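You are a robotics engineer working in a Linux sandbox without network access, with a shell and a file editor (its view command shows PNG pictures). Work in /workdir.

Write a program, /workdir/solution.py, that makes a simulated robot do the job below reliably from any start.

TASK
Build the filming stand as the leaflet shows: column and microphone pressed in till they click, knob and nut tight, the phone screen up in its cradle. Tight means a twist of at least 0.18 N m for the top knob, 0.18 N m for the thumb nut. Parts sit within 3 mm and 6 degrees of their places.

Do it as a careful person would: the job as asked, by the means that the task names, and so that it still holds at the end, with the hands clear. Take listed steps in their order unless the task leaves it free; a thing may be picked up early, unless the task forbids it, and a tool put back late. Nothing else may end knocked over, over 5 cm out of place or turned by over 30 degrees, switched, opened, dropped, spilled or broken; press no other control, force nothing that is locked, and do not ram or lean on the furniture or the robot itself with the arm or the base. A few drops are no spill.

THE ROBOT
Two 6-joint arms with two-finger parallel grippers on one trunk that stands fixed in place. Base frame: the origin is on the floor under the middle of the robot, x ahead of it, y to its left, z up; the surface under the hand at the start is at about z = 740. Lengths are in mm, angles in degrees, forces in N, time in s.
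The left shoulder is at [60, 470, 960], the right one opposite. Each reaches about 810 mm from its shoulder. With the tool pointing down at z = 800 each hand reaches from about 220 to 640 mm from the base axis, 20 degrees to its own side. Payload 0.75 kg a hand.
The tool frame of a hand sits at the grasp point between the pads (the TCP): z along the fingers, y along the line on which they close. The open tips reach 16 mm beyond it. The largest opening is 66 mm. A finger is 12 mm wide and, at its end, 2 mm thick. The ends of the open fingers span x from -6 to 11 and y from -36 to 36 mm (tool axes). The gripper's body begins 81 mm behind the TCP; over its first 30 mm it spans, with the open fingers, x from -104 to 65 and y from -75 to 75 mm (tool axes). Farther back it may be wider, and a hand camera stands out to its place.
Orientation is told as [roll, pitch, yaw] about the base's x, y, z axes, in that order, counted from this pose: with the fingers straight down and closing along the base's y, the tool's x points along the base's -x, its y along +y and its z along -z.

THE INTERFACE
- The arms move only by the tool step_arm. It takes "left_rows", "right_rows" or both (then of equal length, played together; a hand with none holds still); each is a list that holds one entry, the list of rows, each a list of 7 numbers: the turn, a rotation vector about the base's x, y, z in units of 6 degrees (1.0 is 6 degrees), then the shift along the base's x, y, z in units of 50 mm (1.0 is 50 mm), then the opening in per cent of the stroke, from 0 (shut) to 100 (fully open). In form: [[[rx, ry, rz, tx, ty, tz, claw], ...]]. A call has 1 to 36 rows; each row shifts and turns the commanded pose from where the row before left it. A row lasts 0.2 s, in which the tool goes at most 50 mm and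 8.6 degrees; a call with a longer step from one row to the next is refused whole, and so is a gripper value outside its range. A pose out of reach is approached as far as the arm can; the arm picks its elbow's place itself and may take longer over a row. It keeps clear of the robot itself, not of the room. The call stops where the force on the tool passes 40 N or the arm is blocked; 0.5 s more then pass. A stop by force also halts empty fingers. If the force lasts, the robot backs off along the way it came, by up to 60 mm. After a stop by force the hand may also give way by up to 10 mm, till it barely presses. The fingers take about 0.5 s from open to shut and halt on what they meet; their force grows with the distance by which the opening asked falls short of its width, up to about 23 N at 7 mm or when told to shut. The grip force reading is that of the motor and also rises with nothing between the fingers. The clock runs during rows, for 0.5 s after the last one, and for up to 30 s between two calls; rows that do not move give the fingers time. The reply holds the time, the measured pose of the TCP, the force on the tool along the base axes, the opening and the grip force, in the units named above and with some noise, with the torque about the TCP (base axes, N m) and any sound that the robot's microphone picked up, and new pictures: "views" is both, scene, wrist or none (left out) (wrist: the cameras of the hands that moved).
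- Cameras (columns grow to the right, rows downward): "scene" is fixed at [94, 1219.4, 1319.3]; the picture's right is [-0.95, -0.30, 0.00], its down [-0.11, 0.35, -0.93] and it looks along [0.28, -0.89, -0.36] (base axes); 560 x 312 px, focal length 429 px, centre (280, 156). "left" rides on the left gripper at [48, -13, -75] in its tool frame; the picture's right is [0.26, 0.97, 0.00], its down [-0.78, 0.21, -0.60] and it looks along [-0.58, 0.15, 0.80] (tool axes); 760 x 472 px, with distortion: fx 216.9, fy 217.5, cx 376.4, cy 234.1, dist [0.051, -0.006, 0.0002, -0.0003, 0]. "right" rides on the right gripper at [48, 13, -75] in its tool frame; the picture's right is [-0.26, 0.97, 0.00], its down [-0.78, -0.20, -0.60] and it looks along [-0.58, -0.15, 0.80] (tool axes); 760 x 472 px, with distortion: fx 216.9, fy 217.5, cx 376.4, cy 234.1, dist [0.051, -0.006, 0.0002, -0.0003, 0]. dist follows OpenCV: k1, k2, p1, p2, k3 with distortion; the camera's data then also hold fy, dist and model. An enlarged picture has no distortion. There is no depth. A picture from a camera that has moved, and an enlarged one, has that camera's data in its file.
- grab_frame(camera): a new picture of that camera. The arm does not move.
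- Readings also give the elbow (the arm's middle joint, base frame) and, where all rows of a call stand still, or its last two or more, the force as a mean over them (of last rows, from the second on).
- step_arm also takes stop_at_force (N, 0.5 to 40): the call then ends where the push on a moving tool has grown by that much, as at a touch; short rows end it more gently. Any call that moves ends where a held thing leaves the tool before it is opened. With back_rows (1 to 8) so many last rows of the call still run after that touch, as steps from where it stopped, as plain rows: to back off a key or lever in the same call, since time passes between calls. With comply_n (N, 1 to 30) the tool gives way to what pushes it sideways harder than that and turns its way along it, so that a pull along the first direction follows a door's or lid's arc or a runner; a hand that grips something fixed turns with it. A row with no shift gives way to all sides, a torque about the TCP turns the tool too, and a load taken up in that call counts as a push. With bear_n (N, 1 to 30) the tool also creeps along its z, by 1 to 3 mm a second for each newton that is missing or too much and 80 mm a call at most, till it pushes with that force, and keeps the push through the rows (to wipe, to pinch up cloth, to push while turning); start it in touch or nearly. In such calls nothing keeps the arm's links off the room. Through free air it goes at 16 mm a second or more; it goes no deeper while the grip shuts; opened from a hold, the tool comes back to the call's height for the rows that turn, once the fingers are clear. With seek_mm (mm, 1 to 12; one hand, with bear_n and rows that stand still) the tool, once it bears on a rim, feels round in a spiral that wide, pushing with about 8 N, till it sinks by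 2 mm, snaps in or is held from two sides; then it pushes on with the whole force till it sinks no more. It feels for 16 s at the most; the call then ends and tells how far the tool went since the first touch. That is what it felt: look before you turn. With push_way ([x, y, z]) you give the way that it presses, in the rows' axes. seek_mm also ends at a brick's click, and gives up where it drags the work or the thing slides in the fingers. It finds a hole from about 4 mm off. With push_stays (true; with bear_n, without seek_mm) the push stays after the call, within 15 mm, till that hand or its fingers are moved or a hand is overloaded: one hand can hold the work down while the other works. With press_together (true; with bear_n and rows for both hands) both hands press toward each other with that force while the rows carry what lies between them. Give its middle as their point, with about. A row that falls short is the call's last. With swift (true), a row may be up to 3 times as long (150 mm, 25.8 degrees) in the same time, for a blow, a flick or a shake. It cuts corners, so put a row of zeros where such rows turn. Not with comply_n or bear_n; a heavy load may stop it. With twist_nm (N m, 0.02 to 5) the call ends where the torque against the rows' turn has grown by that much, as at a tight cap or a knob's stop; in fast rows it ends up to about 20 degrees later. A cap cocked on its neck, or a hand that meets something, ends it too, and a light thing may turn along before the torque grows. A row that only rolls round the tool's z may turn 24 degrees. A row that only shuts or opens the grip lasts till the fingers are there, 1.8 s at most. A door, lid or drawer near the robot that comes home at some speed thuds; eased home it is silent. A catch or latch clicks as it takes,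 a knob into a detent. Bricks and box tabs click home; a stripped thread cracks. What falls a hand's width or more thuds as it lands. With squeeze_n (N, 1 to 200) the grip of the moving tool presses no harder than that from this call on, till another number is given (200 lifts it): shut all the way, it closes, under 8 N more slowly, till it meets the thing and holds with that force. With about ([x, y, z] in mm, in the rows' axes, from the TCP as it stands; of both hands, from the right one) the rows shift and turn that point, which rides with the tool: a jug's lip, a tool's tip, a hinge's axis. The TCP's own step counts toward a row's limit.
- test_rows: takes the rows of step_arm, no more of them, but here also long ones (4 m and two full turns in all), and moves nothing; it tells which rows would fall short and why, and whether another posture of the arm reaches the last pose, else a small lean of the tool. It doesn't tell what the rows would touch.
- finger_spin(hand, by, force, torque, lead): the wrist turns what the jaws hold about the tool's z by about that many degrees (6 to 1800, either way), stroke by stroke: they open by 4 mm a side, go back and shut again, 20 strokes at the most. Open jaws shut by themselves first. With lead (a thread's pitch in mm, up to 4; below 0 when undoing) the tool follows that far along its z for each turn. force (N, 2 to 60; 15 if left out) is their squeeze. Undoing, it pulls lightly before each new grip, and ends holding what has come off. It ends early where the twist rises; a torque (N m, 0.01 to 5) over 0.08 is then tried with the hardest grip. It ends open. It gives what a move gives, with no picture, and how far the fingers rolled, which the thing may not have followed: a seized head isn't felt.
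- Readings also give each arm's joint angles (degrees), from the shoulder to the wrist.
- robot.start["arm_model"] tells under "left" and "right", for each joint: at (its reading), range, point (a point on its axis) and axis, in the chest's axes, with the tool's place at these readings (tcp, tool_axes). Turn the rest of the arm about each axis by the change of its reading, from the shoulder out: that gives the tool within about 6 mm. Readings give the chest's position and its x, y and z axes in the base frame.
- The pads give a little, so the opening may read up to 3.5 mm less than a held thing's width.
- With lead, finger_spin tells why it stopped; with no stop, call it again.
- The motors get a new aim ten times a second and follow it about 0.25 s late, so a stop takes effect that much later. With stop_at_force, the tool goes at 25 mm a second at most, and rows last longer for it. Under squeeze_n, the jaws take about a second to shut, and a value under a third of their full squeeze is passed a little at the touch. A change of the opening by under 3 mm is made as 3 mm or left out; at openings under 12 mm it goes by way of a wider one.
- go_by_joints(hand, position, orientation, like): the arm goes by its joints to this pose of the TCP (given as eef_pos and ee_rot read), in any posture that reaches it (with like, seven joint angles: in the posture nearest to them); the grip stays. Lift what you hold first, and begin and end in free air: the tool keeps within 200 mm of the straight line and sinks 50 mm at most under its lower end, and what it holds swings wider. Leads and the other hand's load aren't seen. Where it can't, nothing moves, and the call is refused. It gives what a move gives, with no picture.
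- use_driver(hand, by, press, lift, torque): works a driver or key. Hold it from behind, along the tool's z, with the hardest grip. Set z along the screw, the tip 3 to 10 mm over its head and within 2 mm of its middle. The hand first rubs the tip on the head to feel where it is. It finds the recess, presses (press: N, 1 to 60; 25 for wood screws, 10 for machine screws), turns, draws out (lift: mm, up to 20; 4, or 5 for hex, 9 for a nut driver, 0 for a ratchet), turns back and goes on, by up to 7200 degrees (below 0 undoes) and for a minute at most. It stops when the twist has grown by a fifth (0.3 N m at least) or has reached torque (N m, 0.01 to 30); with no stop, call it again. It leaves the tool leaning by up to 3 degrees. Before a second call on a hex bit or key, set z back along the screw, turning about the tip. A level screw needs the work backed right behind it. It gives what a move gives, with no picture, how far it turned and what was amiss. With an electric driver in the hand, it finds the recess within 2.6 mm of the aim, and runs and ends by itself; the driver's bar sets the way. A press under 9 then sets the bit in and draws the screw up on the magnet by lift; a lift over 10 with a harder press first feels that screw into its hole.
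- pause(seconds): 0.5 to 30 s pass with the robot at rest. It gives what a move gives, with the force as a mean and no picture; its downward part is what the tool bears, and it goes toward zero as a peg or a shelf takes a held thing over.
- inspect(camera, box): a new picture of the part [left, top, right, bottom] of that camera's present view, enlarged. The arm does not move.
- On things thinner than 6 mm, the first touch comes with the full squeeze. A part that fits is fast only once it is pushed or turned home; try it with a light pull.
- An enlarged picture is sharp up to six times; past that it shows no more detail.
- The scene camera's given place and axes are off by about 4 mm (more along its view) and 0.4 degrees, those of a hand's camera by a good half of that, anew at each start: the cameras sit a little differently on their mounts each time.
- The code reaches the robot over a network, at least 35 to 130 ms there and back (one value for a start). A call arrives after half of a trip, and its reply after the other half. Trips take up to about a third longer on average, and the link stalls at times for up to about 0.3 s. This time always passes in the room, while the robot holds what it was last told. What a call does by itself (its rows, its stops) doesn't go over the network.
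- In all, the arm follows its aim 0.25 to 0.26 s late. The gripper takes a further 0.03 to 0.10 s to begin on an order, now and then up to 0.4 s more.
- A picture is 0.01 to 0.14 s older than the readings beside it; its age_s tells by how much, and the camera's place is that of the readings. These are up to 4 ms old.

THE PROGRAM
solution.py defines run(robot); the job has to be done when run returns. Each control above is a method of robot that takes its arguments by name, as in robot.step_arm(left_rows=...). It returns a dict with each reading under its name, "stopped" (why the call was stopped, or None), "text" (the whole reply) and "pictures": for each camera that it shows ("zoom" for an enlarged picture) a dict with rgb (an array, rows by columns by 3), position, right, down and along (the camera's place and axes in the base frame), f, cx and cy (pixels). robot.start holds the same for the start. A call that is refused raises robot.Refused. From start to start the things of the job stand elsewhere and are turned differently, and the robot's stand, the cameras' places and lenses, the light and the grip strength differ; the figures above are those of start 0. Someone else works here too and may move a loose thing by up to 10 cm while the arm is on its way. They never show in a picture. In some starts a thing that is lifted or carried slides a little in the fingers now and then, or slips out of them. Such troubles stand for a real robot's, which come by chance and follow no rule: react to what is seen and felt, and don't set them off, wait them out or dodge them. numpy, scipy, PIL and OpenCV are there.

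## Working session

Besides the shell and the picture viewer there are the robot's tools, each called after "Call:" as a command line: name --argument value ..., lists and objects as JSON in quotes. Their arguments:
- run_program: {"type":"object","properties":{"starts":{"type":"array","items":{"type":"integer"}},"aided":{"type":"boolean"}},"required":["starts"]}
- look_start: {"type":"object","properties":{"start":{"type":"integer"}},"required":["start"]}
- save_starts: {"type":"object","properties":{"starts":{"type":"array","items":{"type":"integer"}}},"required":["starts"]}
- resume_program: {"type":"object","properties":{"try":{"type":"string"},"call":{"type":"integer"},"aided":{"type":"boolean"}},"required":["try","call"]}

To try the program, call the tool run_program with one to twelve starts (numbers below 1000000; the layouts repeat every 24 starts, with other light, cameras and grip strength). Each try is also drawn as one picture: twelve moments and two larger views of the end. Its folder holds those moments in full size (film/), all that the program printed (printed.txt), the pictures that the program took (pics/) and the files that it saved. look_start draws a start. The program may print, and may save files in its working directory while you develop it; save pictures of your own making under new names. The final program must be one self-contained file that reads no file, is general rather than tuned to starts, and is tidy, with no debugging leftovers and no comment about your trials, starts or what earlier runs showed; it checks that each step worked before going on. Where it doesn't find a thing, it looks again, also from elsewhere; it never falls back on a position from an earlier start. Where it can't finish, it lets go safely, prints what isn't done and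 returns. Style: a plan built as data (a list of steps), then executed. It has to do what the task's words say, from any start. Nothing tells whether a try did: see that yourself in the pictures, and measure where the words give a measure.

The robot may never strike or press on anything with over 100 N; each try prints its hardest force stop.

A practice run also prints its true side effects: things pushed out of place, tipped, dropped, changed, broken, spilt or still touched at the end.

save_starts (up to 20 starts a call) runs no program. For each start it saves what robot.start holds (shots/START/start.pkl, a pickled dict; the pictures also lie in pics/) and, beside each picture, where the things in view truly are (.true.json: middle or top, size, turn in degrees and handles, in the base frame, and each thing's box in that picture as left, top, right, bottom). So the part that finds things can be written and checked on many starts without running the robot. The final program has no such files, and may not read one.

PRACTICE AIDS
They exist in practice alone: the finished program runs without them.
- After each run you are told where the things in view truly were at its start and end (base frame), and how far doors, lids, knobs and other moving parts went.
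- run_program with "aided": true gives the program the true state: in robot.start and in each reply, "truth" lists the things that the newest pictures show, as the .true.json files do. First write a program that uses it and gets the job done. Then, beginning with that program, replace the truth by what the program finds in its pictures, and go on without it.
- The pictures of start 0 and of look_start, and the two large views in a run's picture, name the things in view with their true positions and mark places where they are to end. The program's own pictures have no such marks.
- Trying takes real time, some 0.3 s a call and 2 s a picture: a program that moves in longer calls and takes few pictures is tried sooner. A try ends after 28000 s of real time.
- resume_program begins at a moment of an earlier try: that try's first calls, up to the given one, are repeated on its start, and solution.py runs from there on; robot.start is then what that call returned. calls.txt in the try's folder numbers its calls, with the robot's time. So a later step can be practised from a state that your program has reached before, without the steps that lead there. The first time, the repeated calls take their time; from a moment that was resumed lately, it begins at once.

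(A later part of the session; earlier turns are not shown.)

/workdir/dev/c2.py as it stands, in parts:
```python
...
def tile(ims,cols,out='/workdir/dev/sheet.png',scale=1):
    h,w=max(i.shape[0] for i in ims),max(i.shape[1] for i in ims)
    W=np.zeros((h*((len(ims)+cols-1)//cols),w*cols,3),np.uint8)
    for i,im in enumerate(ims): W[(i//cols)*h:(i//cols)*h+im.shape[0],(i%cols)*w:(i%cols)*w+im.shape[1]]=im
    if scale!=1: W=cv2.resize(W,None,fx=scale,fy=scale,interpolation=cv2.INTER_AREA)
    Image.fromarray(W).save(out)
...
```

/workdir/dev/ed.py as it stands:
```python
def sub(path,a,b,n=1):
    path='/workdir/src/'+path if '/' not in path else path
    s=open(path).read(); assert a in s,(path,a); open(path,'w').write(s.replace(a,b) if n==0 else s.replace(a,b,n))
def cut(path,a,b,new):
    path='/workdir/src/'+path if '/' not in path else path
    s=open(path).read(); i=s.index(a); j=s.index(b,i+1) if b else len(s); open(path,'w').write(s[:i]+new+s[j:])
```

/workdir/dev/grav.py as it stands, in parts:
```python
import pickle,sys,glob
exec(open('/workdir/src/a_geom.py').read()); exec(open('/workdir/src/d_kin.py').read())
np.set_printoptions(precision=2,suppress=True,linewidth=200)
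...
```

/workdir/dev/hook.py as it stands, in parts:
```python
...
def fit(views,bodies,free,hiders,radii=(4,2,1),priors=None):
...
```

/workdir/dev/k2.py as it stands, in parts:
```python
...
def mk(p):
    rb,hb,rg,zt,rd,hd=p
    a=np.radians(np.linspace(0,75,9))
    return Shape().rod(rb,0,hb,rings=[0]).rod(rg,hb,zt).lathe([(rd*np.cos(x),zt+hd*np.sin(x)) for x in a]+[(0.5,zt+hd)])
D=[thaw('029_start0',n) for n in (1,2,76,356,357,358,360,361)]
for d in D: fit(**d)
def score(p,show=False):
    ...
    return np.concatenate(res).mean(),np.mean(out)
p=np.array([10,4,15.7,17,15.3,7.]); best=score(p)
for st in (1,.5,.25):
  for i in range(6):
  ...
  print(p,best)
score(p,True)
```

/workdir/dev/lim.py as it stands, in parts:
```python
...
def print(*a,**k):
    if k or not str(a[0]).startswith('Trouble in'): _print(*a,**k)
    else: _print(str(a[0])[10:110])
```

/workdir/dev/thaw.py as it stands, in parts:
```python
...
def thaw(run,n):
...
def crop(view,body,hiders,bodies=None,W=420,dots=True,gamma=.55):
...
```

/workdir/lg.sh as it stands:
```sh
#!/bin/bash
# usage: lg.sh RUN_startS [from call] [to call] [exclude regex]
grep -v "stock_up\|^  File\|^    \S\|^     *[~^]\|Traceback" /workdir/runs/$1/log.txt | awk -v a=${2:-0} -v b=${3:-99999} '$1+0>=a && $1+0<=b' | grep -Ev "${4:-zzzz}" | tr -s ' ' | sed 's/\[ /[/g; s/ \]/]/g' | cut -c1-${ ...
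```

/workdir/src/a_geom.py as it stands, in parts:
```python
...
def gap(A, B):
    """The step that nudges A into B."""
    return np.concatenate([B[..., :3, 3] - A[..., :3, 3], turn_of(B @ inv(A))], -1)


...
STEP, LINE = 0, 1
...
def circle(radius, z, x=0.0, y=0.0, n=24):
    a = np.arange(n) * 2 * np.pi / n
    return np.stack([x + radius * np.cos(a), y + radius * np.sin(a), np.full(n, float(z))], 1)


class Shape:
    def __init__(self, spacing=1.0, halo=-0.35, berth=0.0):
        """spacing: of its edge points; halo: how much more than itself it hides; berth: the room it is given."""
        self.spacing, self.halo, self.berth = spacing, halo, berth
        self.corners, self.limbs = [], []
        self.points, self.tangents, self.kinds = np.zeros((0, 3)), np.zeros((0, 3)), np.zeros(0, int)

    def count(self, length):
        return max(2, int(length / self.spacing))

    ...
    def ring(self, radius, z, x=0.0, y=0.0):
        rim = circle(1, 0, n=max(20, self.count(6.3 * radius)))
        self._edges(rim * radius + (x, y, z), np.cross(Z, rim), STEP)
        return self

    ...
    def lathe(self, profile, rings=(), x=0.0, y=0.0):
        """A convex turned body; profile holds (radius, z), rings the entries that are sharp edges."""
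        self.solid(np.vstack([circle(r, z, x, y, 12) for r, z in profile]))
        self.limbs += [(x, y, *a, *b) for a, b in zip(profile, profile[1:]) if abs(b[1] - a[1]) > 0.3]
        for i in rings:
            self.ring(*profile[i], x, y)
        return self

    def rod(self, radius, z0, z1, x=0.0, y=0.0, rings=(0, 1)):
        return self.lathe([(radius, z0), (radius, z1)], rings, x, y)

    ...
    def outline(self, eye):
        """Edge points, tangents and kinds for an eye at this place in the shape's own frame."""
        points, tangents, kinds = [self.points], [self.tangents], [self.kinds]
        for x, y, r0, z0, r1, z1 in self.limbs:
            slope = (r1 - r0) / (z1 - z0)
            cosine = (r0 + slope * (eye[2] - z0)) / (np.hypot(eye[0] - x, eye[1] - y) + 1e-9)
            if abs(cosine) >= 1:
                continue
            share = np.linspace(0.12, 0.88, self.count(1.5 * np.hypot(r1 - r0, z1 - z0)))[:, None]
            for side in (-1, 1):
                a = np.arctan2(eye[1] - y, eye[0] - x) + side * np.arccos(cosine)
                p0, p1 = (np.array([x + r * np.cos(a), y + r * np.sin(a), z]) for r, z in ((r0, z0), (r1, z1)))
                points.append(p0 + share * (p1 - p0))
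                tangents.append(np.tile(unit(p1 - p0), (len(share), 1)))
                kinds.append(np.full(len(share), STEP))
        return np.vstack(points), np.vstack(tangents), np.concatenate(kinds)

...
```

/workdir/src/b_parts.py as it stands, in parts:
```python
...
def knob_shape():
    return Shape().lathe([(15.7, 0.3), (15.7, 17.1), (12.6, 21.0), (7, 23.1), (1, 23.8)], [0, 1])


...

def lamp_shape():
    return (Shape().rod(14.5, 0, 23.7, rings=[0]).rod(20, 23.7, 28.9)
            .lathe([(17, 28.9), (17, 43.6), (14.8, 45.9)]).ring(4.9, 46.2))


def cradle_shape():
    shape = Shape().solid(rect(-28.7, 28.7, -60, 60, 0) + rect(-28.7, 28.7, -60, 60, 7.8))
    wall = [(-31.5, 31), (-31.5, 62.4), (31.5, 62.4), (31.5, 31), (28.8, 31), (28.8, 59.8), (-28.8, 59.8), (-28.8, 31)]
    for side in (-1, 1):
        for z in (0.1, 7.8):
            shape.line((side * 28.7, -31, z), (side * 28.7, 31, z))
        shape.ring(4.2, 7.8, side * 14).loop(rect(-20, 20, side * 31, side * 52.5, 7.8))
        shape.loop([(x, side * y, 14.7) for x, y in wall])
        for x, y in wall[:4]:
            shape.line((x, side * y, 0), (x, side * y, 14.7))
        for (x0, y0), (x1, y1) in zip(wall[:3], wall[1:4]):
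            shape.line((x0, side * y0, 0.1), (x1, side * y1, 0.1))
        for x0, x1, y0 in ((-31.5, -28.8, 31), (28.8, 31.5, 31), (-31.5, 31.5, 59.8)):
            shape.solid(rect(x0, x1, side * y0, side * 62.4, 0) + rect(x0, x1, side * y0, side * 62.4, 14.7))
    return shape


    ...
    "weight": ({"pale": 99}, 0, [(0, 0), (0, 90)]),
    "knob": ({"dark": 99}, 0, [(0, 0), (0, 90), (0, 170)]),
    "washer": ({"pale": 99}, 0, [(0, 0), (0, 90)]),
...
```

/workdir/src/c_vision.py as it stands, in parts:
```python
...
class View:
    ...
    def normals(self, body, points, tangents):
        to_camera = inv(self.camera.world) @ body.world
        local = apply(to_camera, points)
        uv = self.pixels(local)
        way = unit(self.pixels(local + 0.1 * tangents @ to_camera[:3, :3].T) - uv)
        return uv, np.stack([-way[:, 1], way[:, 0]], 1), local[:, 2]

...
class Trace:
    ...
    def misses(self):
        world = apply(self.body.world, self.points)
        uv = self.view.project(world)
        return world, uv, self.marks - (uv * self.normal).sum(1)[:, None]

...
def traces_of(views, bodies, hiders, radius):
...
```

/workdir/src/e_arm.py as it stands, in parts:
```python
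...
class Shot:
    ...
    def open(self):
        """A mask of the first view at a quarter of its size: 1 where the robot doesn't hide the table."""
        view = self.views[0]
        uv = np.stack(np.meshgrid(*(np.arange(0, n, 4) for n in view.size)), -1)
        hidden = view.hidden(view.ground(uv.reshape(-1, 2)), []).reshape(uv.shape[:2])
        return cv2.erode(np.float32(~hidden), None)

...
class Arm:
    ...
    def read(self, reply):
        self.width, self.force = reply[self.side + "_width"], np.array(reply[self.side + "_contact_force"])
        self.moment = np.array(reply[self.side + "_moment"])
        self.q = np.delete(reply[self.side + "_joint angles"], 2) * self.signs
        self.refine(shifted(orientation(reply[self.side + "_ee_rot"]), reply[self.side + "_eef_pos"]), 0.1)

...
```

View /workdir/dev/sheet.png

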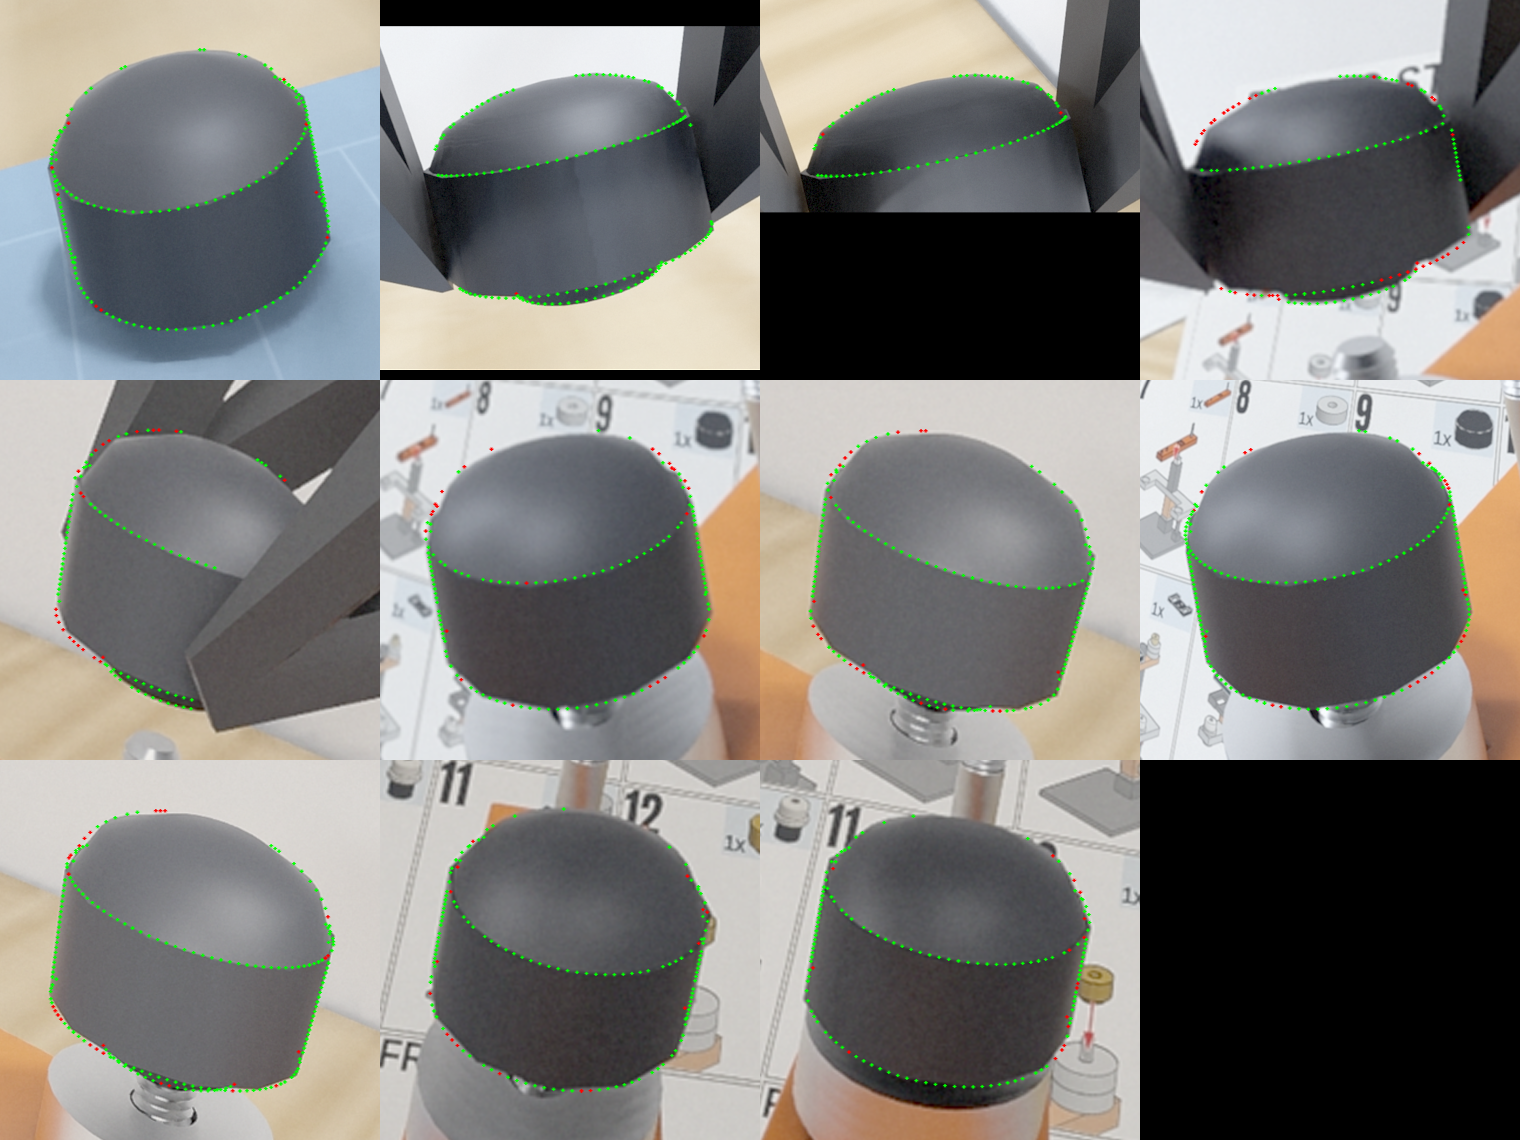

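```bash
cd /workdir && python3 - <<'E'
s=open('dev/k2.py').read()
s=s.replace("for d in D: fit(**d)","""S0=mk((8.5,4,15.7,17,15.1,6.8))
for d in D:
    k=[b for b in d['bodies'] if b.name=='knob'][0]; k.shape=S0; fit(**d)""").replace("[10,4,15.7,17,15.3,7.]","[8.5,4,15.7,17,15.1,6.8]").replace("(1,.5,.25)","(.4,.2)").replace("\nscore(p,True)","")
exec(s)
E
W=150 ./lg.sh 029_start0 776 990 "  try|grip |stroke|slide" | cut -d'|' -f1 | head -90
```

```text
[ 8.5   4.   15.7  17.   14.94  6.8 ] (np.float64(0.035611220926066306), np.float64(0.9184310598124883))
[ 8.5   4.   15.7  17.   15.02  6.8 ] (np.float64(0.03526800118366182), np.float64(0.9207602009149889))
 776 1469 fit361 study column 0.00/0 long s 0.00/0 boom 0.95/235 washer 0.89/139 knob 0.81/180 
 776 1469 GAUGE [0.29 -0.15 -0.07 -0.06 -0.73 -0.]
 776 1469 STATE 11
 776 1469 choose ===== lamp [121. -254. 1.] r18u az22 c0 
 779 1482 fit362 look_at lamp 0.83/229 
 787 1493 fit363 look_at_load lamp 0.85/202 
 790 1502 fit364 look_at_load lamp 0.86/206 
 794 1510 fit365 study lamp 0.76/345 base 0.96/365 column 0.88/58 microp 0.92/123 short 1.00/113 yoke 0.79/640 long s 0.96/69 boom 0.00/0 
 797 1513 fit366 study lamp 0.75/366 base 0.92/377 column 0.94/62 microp 0.95/125 short 0.99/120 yoke 0.78/614 long s 0.96/75 boom 0.00/0 
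 802 1521 dipped [1.7 -1.51 20.8 -4.86 -5. -0.13] 23.70
 803 1522 drawn [0.61 0.06 23.49 -4.87 -4.9 -0.28]
 804 1524 enter 0 [-0.71 0.71 0.] sank 5.71 [0.12 -0.64 17.99 -0.06 0.07 -0.06]
 813 1534 fit367 study base 0.90/476 column 0.82/92 microp 0.91/121 short 0.98/171 yoke 0.91/687 long s 0.98/83 boom 0.00/0 lamp 0.76/320 
 813 1534 GAUGE lamp [0.37 -0.11 0.33 -0. -0.34 -0.]
 813 1534 STATE 12
 813 1534 choose ===== lamp [116. -363. 2.] r66u az59 c0 
 815 1540 fit368 look_at lamp 0.90/293 
 821 1548 fit369 look_at_load lamp 0.85/216 
 825 1565 fit370 look_at_load lamp 0.75/194 
 831 1573 fit371 look_at lamp 0.90/292 
 831 1573 choose ===== lamp [-119. 124. 2.] l5^ az87 c0 
 834 1586 fit372 look_at lamp 0.82/177 
 840 1594 fit373 look_at_load lamp 0.75/125 
 840 1594 fit374 look_at_load lamp 0.21/31 
 840 1594 fit375 look_at_load lamp 0.66/102 
 840 1594 fit376 look_at_load lamp 0.72/124 
 840 1594 fit377 look_at_load lamp 0.27/54 
 840 1594 fit378 look_at_load lamp 0.66/116 
 840 1594 fit379 look_at_load lamp 0.78/119 
 842 1602 fit380 look_at_load lamp 0.90/137 
 846 1612 fit381 study lamp 0.76/252 base 0.98/316 column 1.00/12 short 1.00/16 yoke 0.90/641 long s 0.00/0 boom 0.00/0 
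 849 1614 fit382 study lamp 0.75/305 base 0.97/312 column 0.73/8 short 0.94/15 yoke 0.90/581 long s 0.00/0 boom 0.00/0 
 853 1620 dipped [1.74 -1.4 21.46 -4.88 -4.98 -0.26] 23.70
 854 1621 drawn [-1. 1.57 20.51 -5.12 -5.03 0.17]
 855 1623 enter 0 [-0.71 0.71 0.] sank 5.99 [-0.48 1.38 17.71 0.18 -0.05 -0.12]
 863 1631 fit383 study base 0.98/320 column 0.83/10 short 1.00/16 yoke 0.95/595 long s 0.00/0 boom 0.00/0 lamp 0.75/316 
 863 1631 GAUGE lamp [0.17 0.15 0.3 0.19 -0.08 0.]
 863 1631 STATE 13
 863 1631 choose ===== weight [-11. -159. -0.] r55u az99 c24 
 866 1643 fit384 look_at weight 0.98/256 
 872 1651 fit385 look_at_load weight 0.96/199 
 874 1656 fit386 look_at_load weight 0.97/200 
 877 1660 fit387 study weight 0.95/274 column 0.00/0 long s 0.00/0 boom 0.94/485 washer 0.91/31 knob 0.87/116 
 880 1662 fit388 study weight 0.93/259 column 0.00/0 long s 0.00/0 boom 0.92/442 washer 0.94/32 knob 0.87/129 
 884 1669 enter 0 None sank 0.86 [0.12 -0.36 39.34 0.25 -0.3 -0.21]
 887 1670 fit389 study weight 0.93/257 column 0.00/0 long s 0.00/0 boom 0.92/499 washer 0.97/35 knob 0.89/135 
 890 1675 dipped [-0.09 0.42 42.28 -4.88 -5.12 -0.22] 40.20
 891 1677 drawn [2.18 -1.08 40.37 -4.8 -5.22 0.3]
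 892 1679 enter 1 [-0.71 0.71 0.] sank 0.35 [2.78 -0.92 39.85 0.49 -0.81 -0.24]
 895 1680 fit390 study weight 0.95/262 column 0.00/0 long s 0.00/0 boom 0.93/505 washer 0.97/34 knob 0.89/137 
 900 1688 dipped [0.66 0.12 39.9 5.16 4.76 -0.02] 40.20
 901 1690 drawn [-0.57 0.81 35.9 4.91 4.78 -0.16]
 902 1692 enter 2 [0.71 -0.71 0.] sank 5.14 [-0.23 -0.16 35.06 0.06 0.13 -0.25]
 910 1701 fit391 study column 0.00/0 long s 1.00/25 boom 0.96/491 washer 0.98/88 knob 0.85/170 weight 0.90/378 
 910 1701 GAUGE weight [-0.22 -0.42 0.35 0.03 0.09 -0.]
 910 1701 STATE 14
 910 1701 choose ===== weight [36. -261. 0.] r55u az-48 c20 
 912 1708 fit392 look_at weight 0.88/229 
 918 1716 fit393 look_at_load weight 0.99/202 
 920 1721 fit394 look_at_load weight 0.98/198 
 922 1721 fit395 study weight 0.95/244 column 0.00/0 long s 0.00/0 boom 0.93/293 washer 0.94/34 knob 0.88/127 weight 0.89/336 
 925 1723 fit396 study weight 0.91/241 column 0.00/0 long s 0.00/0 boom 0.93/278 washer 0.95/35 knob 0.88/134 weight 0.92/330 
 929 1730 enter 0 None sank 6.89 [0.73 0.47 21.31 -0.04 -0.01 0.04]
 938 1740 fit397 study column 0.00/0 long s 0.00/0 boom 0.87/297 washer 0.99/81 knob 0.82/186 weight 0.77/186 weight 0.81/298 
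 938 1740 GAUGE weight [-0.25 0.33 0.57 0.32 -0.09 0.]
 938 1740 STATE 15
 938 1740 choose ===== nut [-120. -287. 0.] r56u az92 c25 
 940 1747 fit398 look_at nut 0.97/203 
 946 1754 fit399 look_at_load nut 0.92/142 
 948 1759 fit400 look_at_load nut 0.90/142 
 950 1759 fit401 study nut 0.81/160 column 0.00/0 long s 0.00/0 boom 0.88/221 washer 0.94/34 knob 0.91/135 weight 0.78/202 weight 0.83/335 
 953 1762 fit402 study nut 0.85/181 column 0.00/0 long s 0.00/0 boom 0.77/206 washer 0.97/35 knob 0.91/153 weight 0.81/229 weight 0.81/312 
 957 1768 enter 0 None sank 8.39 [-0.14 0.14 7.81 0.02 0.22 -0.21]
 965 1776 fit403 study column 0.00/0 long s 0.00/0 boom 0.77/141 washer 0.93/25 knob 0.91/132 weight 0.81/229 weight 0.81/314 nut 0.26/89 
 967 1776 fit404 gauge nut 0.93/387 
 967 1776 GAUGE nut [-0.04 -0.32 7.9 0.34 0.05 -4.74]
 967 1776 STATE 16
 967 1776 TURN l60u az-63 c10 50 r30^ az7 c11 [-22. -20. 22.] 7.90
 967 1776 TROUBLE there is no free way for the right arm
```

```bash
cd /workdir && python3 - <<'E'
exec(open('dev/ed.py').read())
sub('b_parts.py','''    return Shape().lathe([(15.7, 0.3), (15.7, 17.1), (12.6, 21.0), (7, 23.1), (1, 23.8)], [0, 1])''',
'''    dome = [(15 * np.cos(a), 17 + 6.8 * np.sin(a)) for a in np.radians(np.linspace(0, 80, 9))]
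    return Shape().rod(8.5, 0, 4, rings=[0]).rod(15.7, 4, 17).lathe(dome)''')
sub('b_parts.py','"knob": ({"dark": 99}, 0, [(0, 0), (0, 90), (0, 170)])','"knob": ({"dark": 99}, 0, [(0, 0), (0, 90), (0, 170)])')
E
cat > dev/k1.py <<'E'
exec(open('/workdir/dev/thaw.py').read())
ims=[]
for n,name in ((362,'lamp'),(363,'lamp'),(366,'lamp'),(367,'lamp'),(370,'lamp'),(372,'lamp'),(373,'lamp'),(399,'nut'),(402,'nut'),(403,'nut')):
    d=thaw('029_start0',n); r=fit(**d); k=[b for b in d['bodies'] if b.name==name][-1 if n==367 else 0]
    for v in d['views'][:2 if n in(366,367) else 1]:
        ims.append(crop(v,k,d['hiders'],W=380))
tile(ims,4)
E
python3 dev/k1.py
```

```text
(no output)
```

View /workdir/dev/sheet.png

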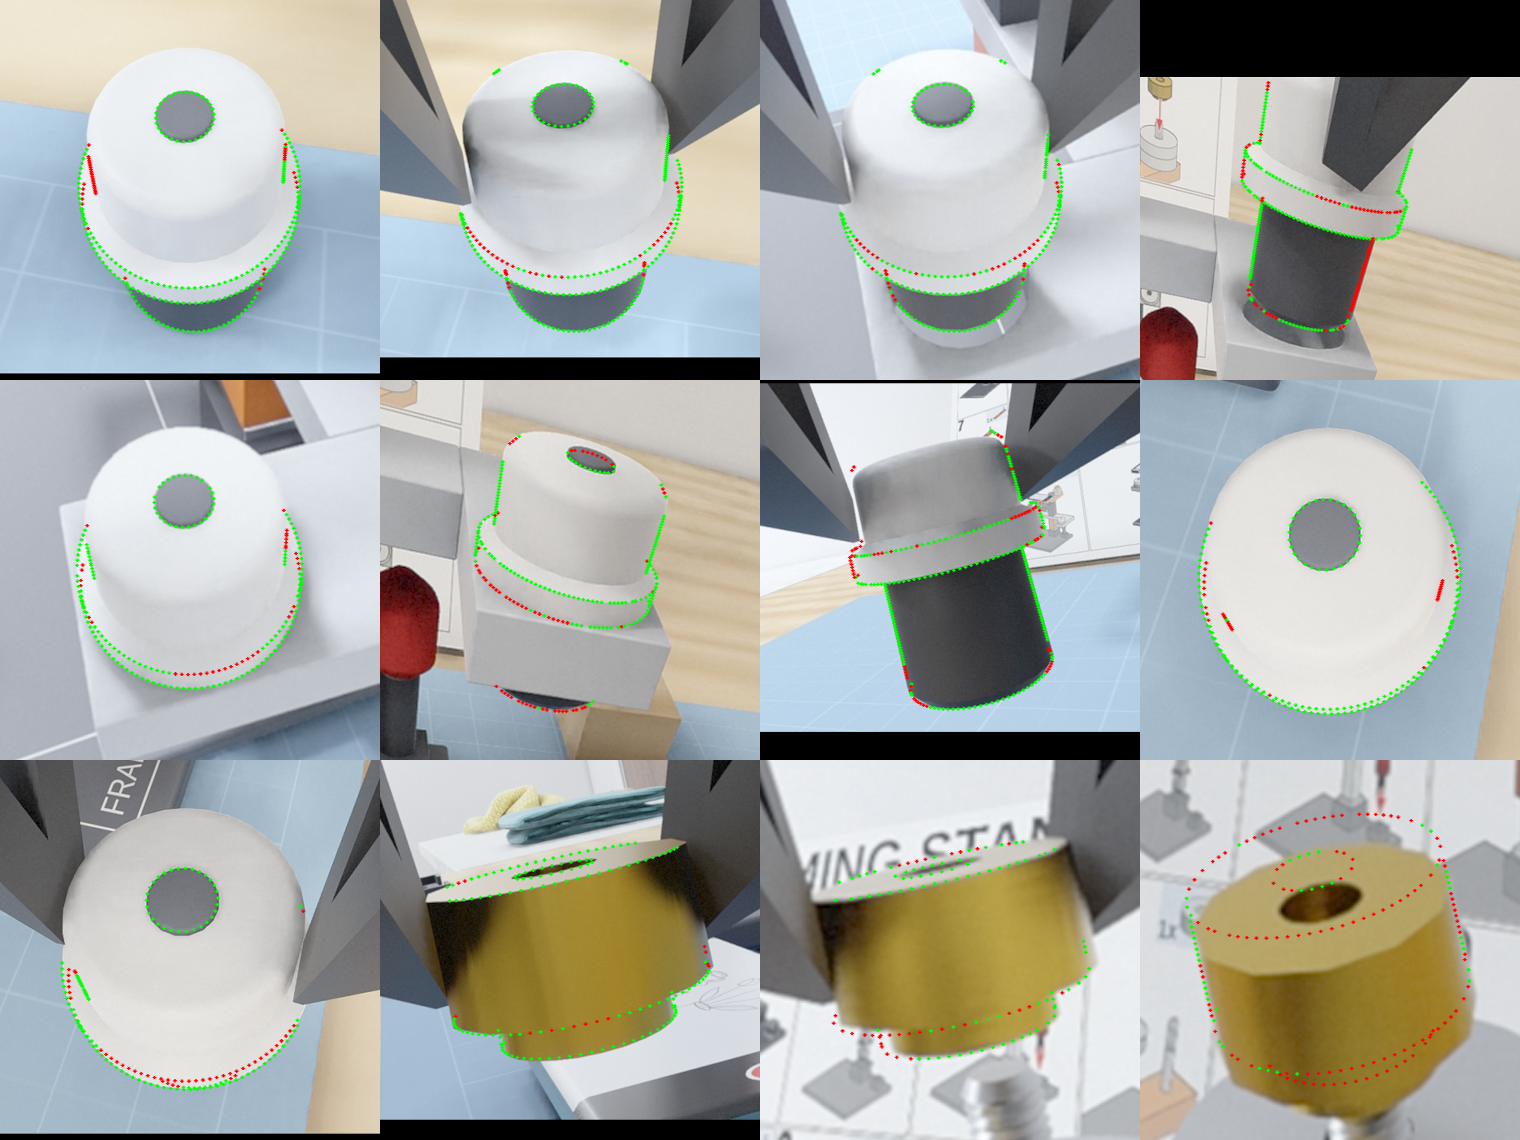

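```bash
cd /workdir && cat > dev/k3.py <<'E'
exec(open('/workdir/dev/thaw.py').read())
def mk(p):
    rs,ch,rc,z0,z1,rh,ro,zt,rb,zb=p
    a=np.radians(np.linspace(0,80,7))
    return (Shape().lathe([(rs-ch,0),(rs,ch),(rs,z0)],[0]).rod(rc,z0,z1).lathe([(rh,z1)]+[(rh-ro+ro*np.cos(x),zt-ro+ro*np.sin(x)) for x in a]).ring(rb,zb))
p=np.array([14.4,.6,19.8,23.9,28.8,17,3,45.9,4.9,46.2])
NS=(362,363,366,367,368,369,370,372,373,380,382)
D=[thaw('029_start0',n) for n in NS]
def K(d): return [b for b in d['bodies'] if b.name=='lamp'][0]
for d in D: fit(**d)
def score(p,show=False):
    S=mk(p); out=[]; ims=[]; res=[]
    for d in D:
        k=K(d); k.shape=S; T=k.T
        r=fit(d['views'],[k],{k:(2,2,2,2,2,2)},d['hiders'],(2,.8))[k]; out.append(r[0])
        for t in traces_of(d['views'],[k],d['hiders'],.8):
            m=t.misses()[2]; i=(t.trust*np.exp(-(m/t.scale[:,None]/.5)**2)).argmax(1); e=np.abs(m[np.arange(len(m)),i])/t.scale
            res.append(np.minimum(e,.5)**2)
        if show:
            print(r,gap(T,k.T))
            ims.append(crop(d['views'][-1],k,d['hiders'],W=380))
        k.T=T
    if show: tile(ims,4)
    return np.concatenate(res).mean(),np.mean(out)
best=score(p); print(best)
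for st in (.3,.15):
  for i in range(10):
    for s in (1,-1):
        while True:
            q=p.copy(); q[i]+=s*st*(3 if i==6 else 1); v=score(q) if q[1]>0.05 else (9,)
            if v[0]<best[0]-1e-4: p,best=q,v
            else: break
  print(p,best)
score(p,True)
E
time python3 dev/k3.py
```

```text
(np.float64(0.04298676038111504), np.float64(0.8093967877609649))
[14.7  1.8 20.1 23.6 28.8 17.   3.  45.9  5.2 45.9] (np.float64(0.02644448502428834), np.float64(0.8526376921806307))
[14.85  1.5  19.95 23.6  28.8  17.    3.   46.05  5.05 46.2 ] (np.float64(0.02259765897228616), np.float64(0.8558451765139913))
(0.8259109311740891, 204) [-0.22 -0.04 -0.21 -0.1   0.49  0.  ]
(0.8450704225352113, 180) [ 1.13  0.27  0.28 -0.58  2.09  0.16]
(0.8351893095768375, 375) [ 0.31  0.29 -0.03 -0.47  0.44  0.11]
(0.8306636155606407, 363) [-0.19  0.01 -0.08  0.    0.33 -0.13]
(0.9166666666666666, 297) [ 0.64  0.84 -0.63 -0.26  0.24  0.  ]
(0.933852140077821, 240) [ 0.93 -0.26 -0.42  0.01  2.35 -0.04]
(0.9069767441860465, 234) [ 1.1   0.01  0.82 -0.41  3.6   0.94]
(0.813953488372093, 175) [-0.05  0.09  0.03  0.09  0.06  0.  ]
(0.7577639751552795, 122) [-0.46  0.39 -0.24 -0.71 -1.02 -0.06]
(0.8881987577639752, 143) [0.33 0.02 0.84 0.18 0.94 0.02]
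(0.8600508905852418, 338) [ 0.03  0.26  0.11 -0.43  0.1  -0.18]
real	0m17.690s
user	0m18.548s
sys	0m0.150s
```

View /workdir/dev/sheet.png

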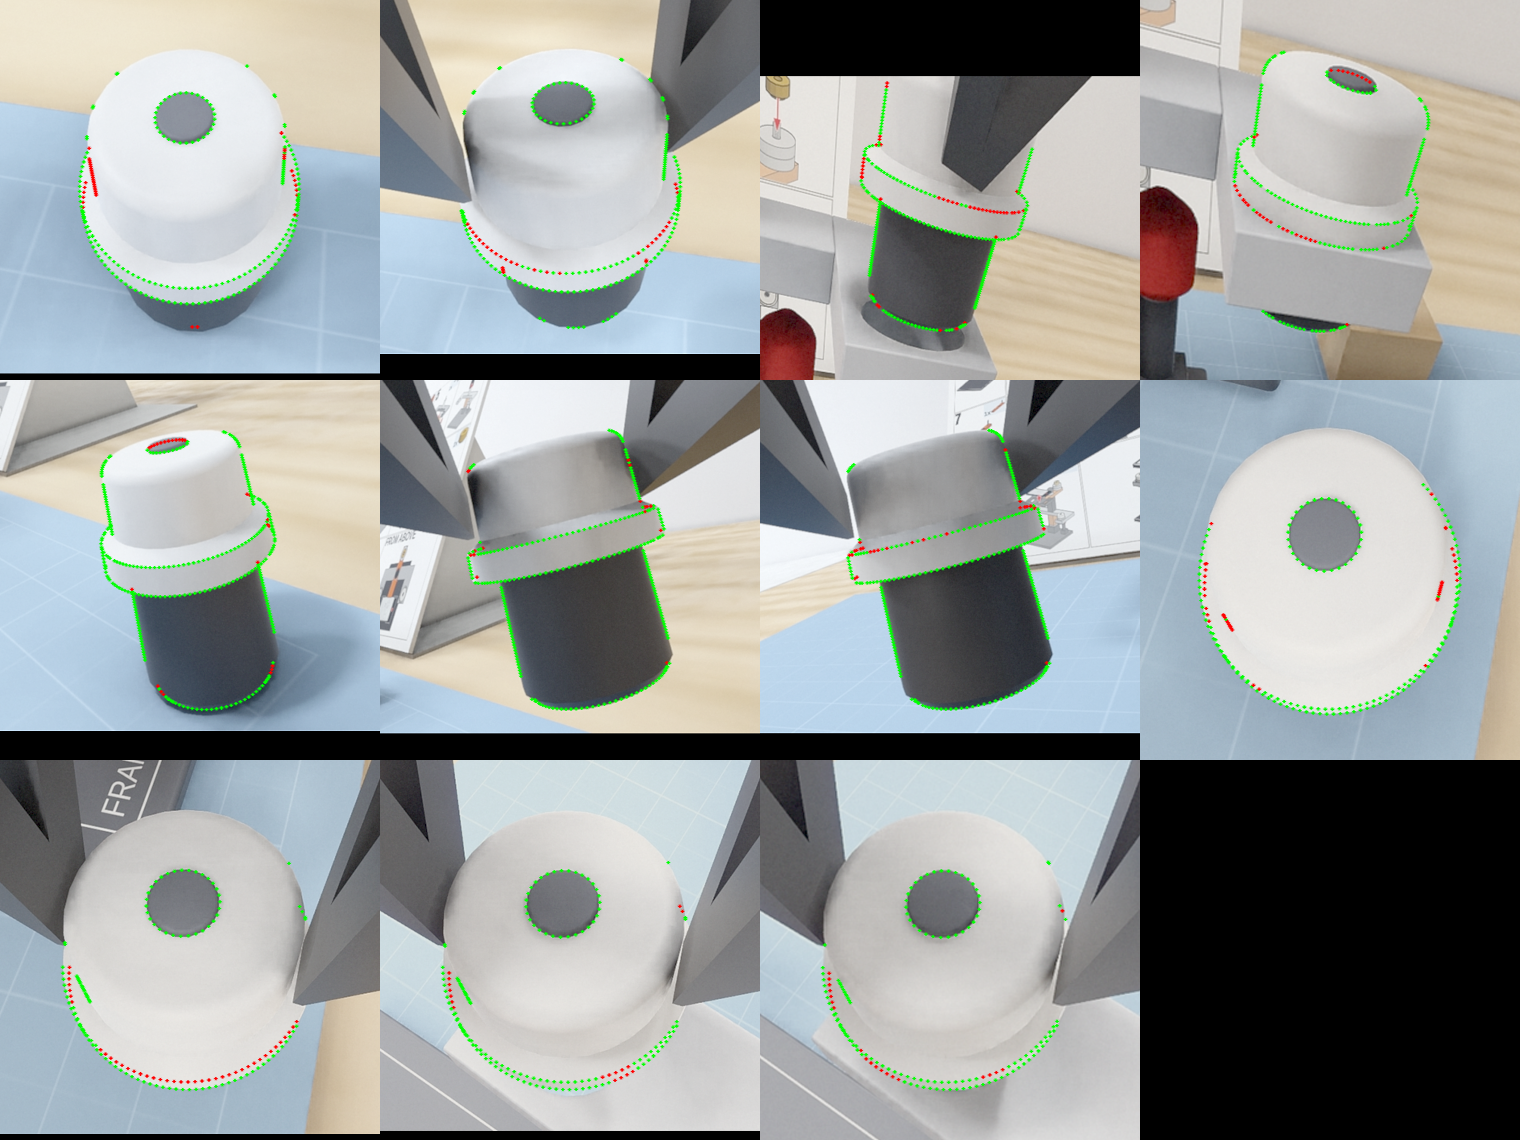

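```bash
cd /workdir && python3 - <<'E'
exec(open('dev/ed.py').read())
sub('a_geom.py','self.corners, self.limbs = [], []','self.corners, self.limbs, self.bends = [], [], []')
sub('a_geom.py','''        for i in rings:
            self.ring(*profile[i], x, y)
        return self
''','''        normals = [(0, -1), *(np.diff(profile, axis=0)[:, ::-1] * (1, -1)), (0, 1)]
        for i, (r, z) in enumerate(profile):
            if i in rings:
                self.ring(r, z, x, y)
            elif i:
                rim = circle(1, 0, n=self.count(6.3 * r))
                self.bends.append((rim * r + (x, y, z), rim, *(rim * out + up * Z for out, up in normals[i:i + 2])))
        return self
''')
sub('a_geom.py','''        for x, y, r0, z0, r1, z1 in self.limbs:
''','''        for rim, outward, below, above in self.bends:
            grazed = ((eye - rim) * below).sum(1) * ((eye - rim) * above).sum(1) < 0
            points.append(rim[grazed])
            tangents.append(np.cross(Z, outward[grazed]))
            kinds.append(np.full(grazed.sum(), STEP))
        for x, y, r0, z0, r1, z1 in self.limbs:
''')
sub('b_parts.py','np.linspace(0, 80, 9)','np.linspace(0, 80, 6)')
cut('b_parts.py','def lamp_shape','def cradle_shape','''def lamp_shape():
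    return (Shape().lathe([(13.5, 0), (14.75, 1.3), (14.75, 23.6)]).rod(20, 23.6, 28.8).ring(13.5, 0)
            .lathe([(17, 28.8), (17, 43), (16.6, 44.5), (15.5, 45.6), (14, 46)]).ring(5, 46.2))


''')
E
cat > dev/k1.py <<'E'
exec(open('/workdir/dev/thaw.py').read())
ims=[]
L=[('029_start0',n,name) for n,name in ((362,'lamp'),(363,'lamp'),(366,'lamp'),(368,'lamp'),(372,'lamp'),(373,'lamp'),(1,'knob'),(2,'knob'),(358,'knob'),(367,'microphone'),(398,'nut'),(359,'microphone'))]
for run,n,name in L:
    d=thaw(run,n); r=fit(**d); k=[b for b in d['bodies'] if b.name==name][0]; print(n,name,r[k])
    ims.append(crop(d['views'][0 if name!='microphone' else 1],k,d['hiders'],W=380))
tile(ims,4)
E
python3 dev/k1.py
```

```text
362 lamp (0.8409090909090909, 296)
363 lamp (0.8366013071895425, 256)
366 lamp (0.8451730418943534, 464)
368 lamp (0.9299191374663073, 345)
372 lamp (0.8105263157894737, 231)
373 lamp (0.7946428571428571, 178)
1 knob (0.9252336448598131, 198)
2 knob (0.9817073170731707, 161)
358 knob (0.930715935334873, 403)
367 microphone (0.9115646258503401, 134)
398 nut (0.9712918660287081, 203)
359 microphone (0.7411764705882353, 63)
```

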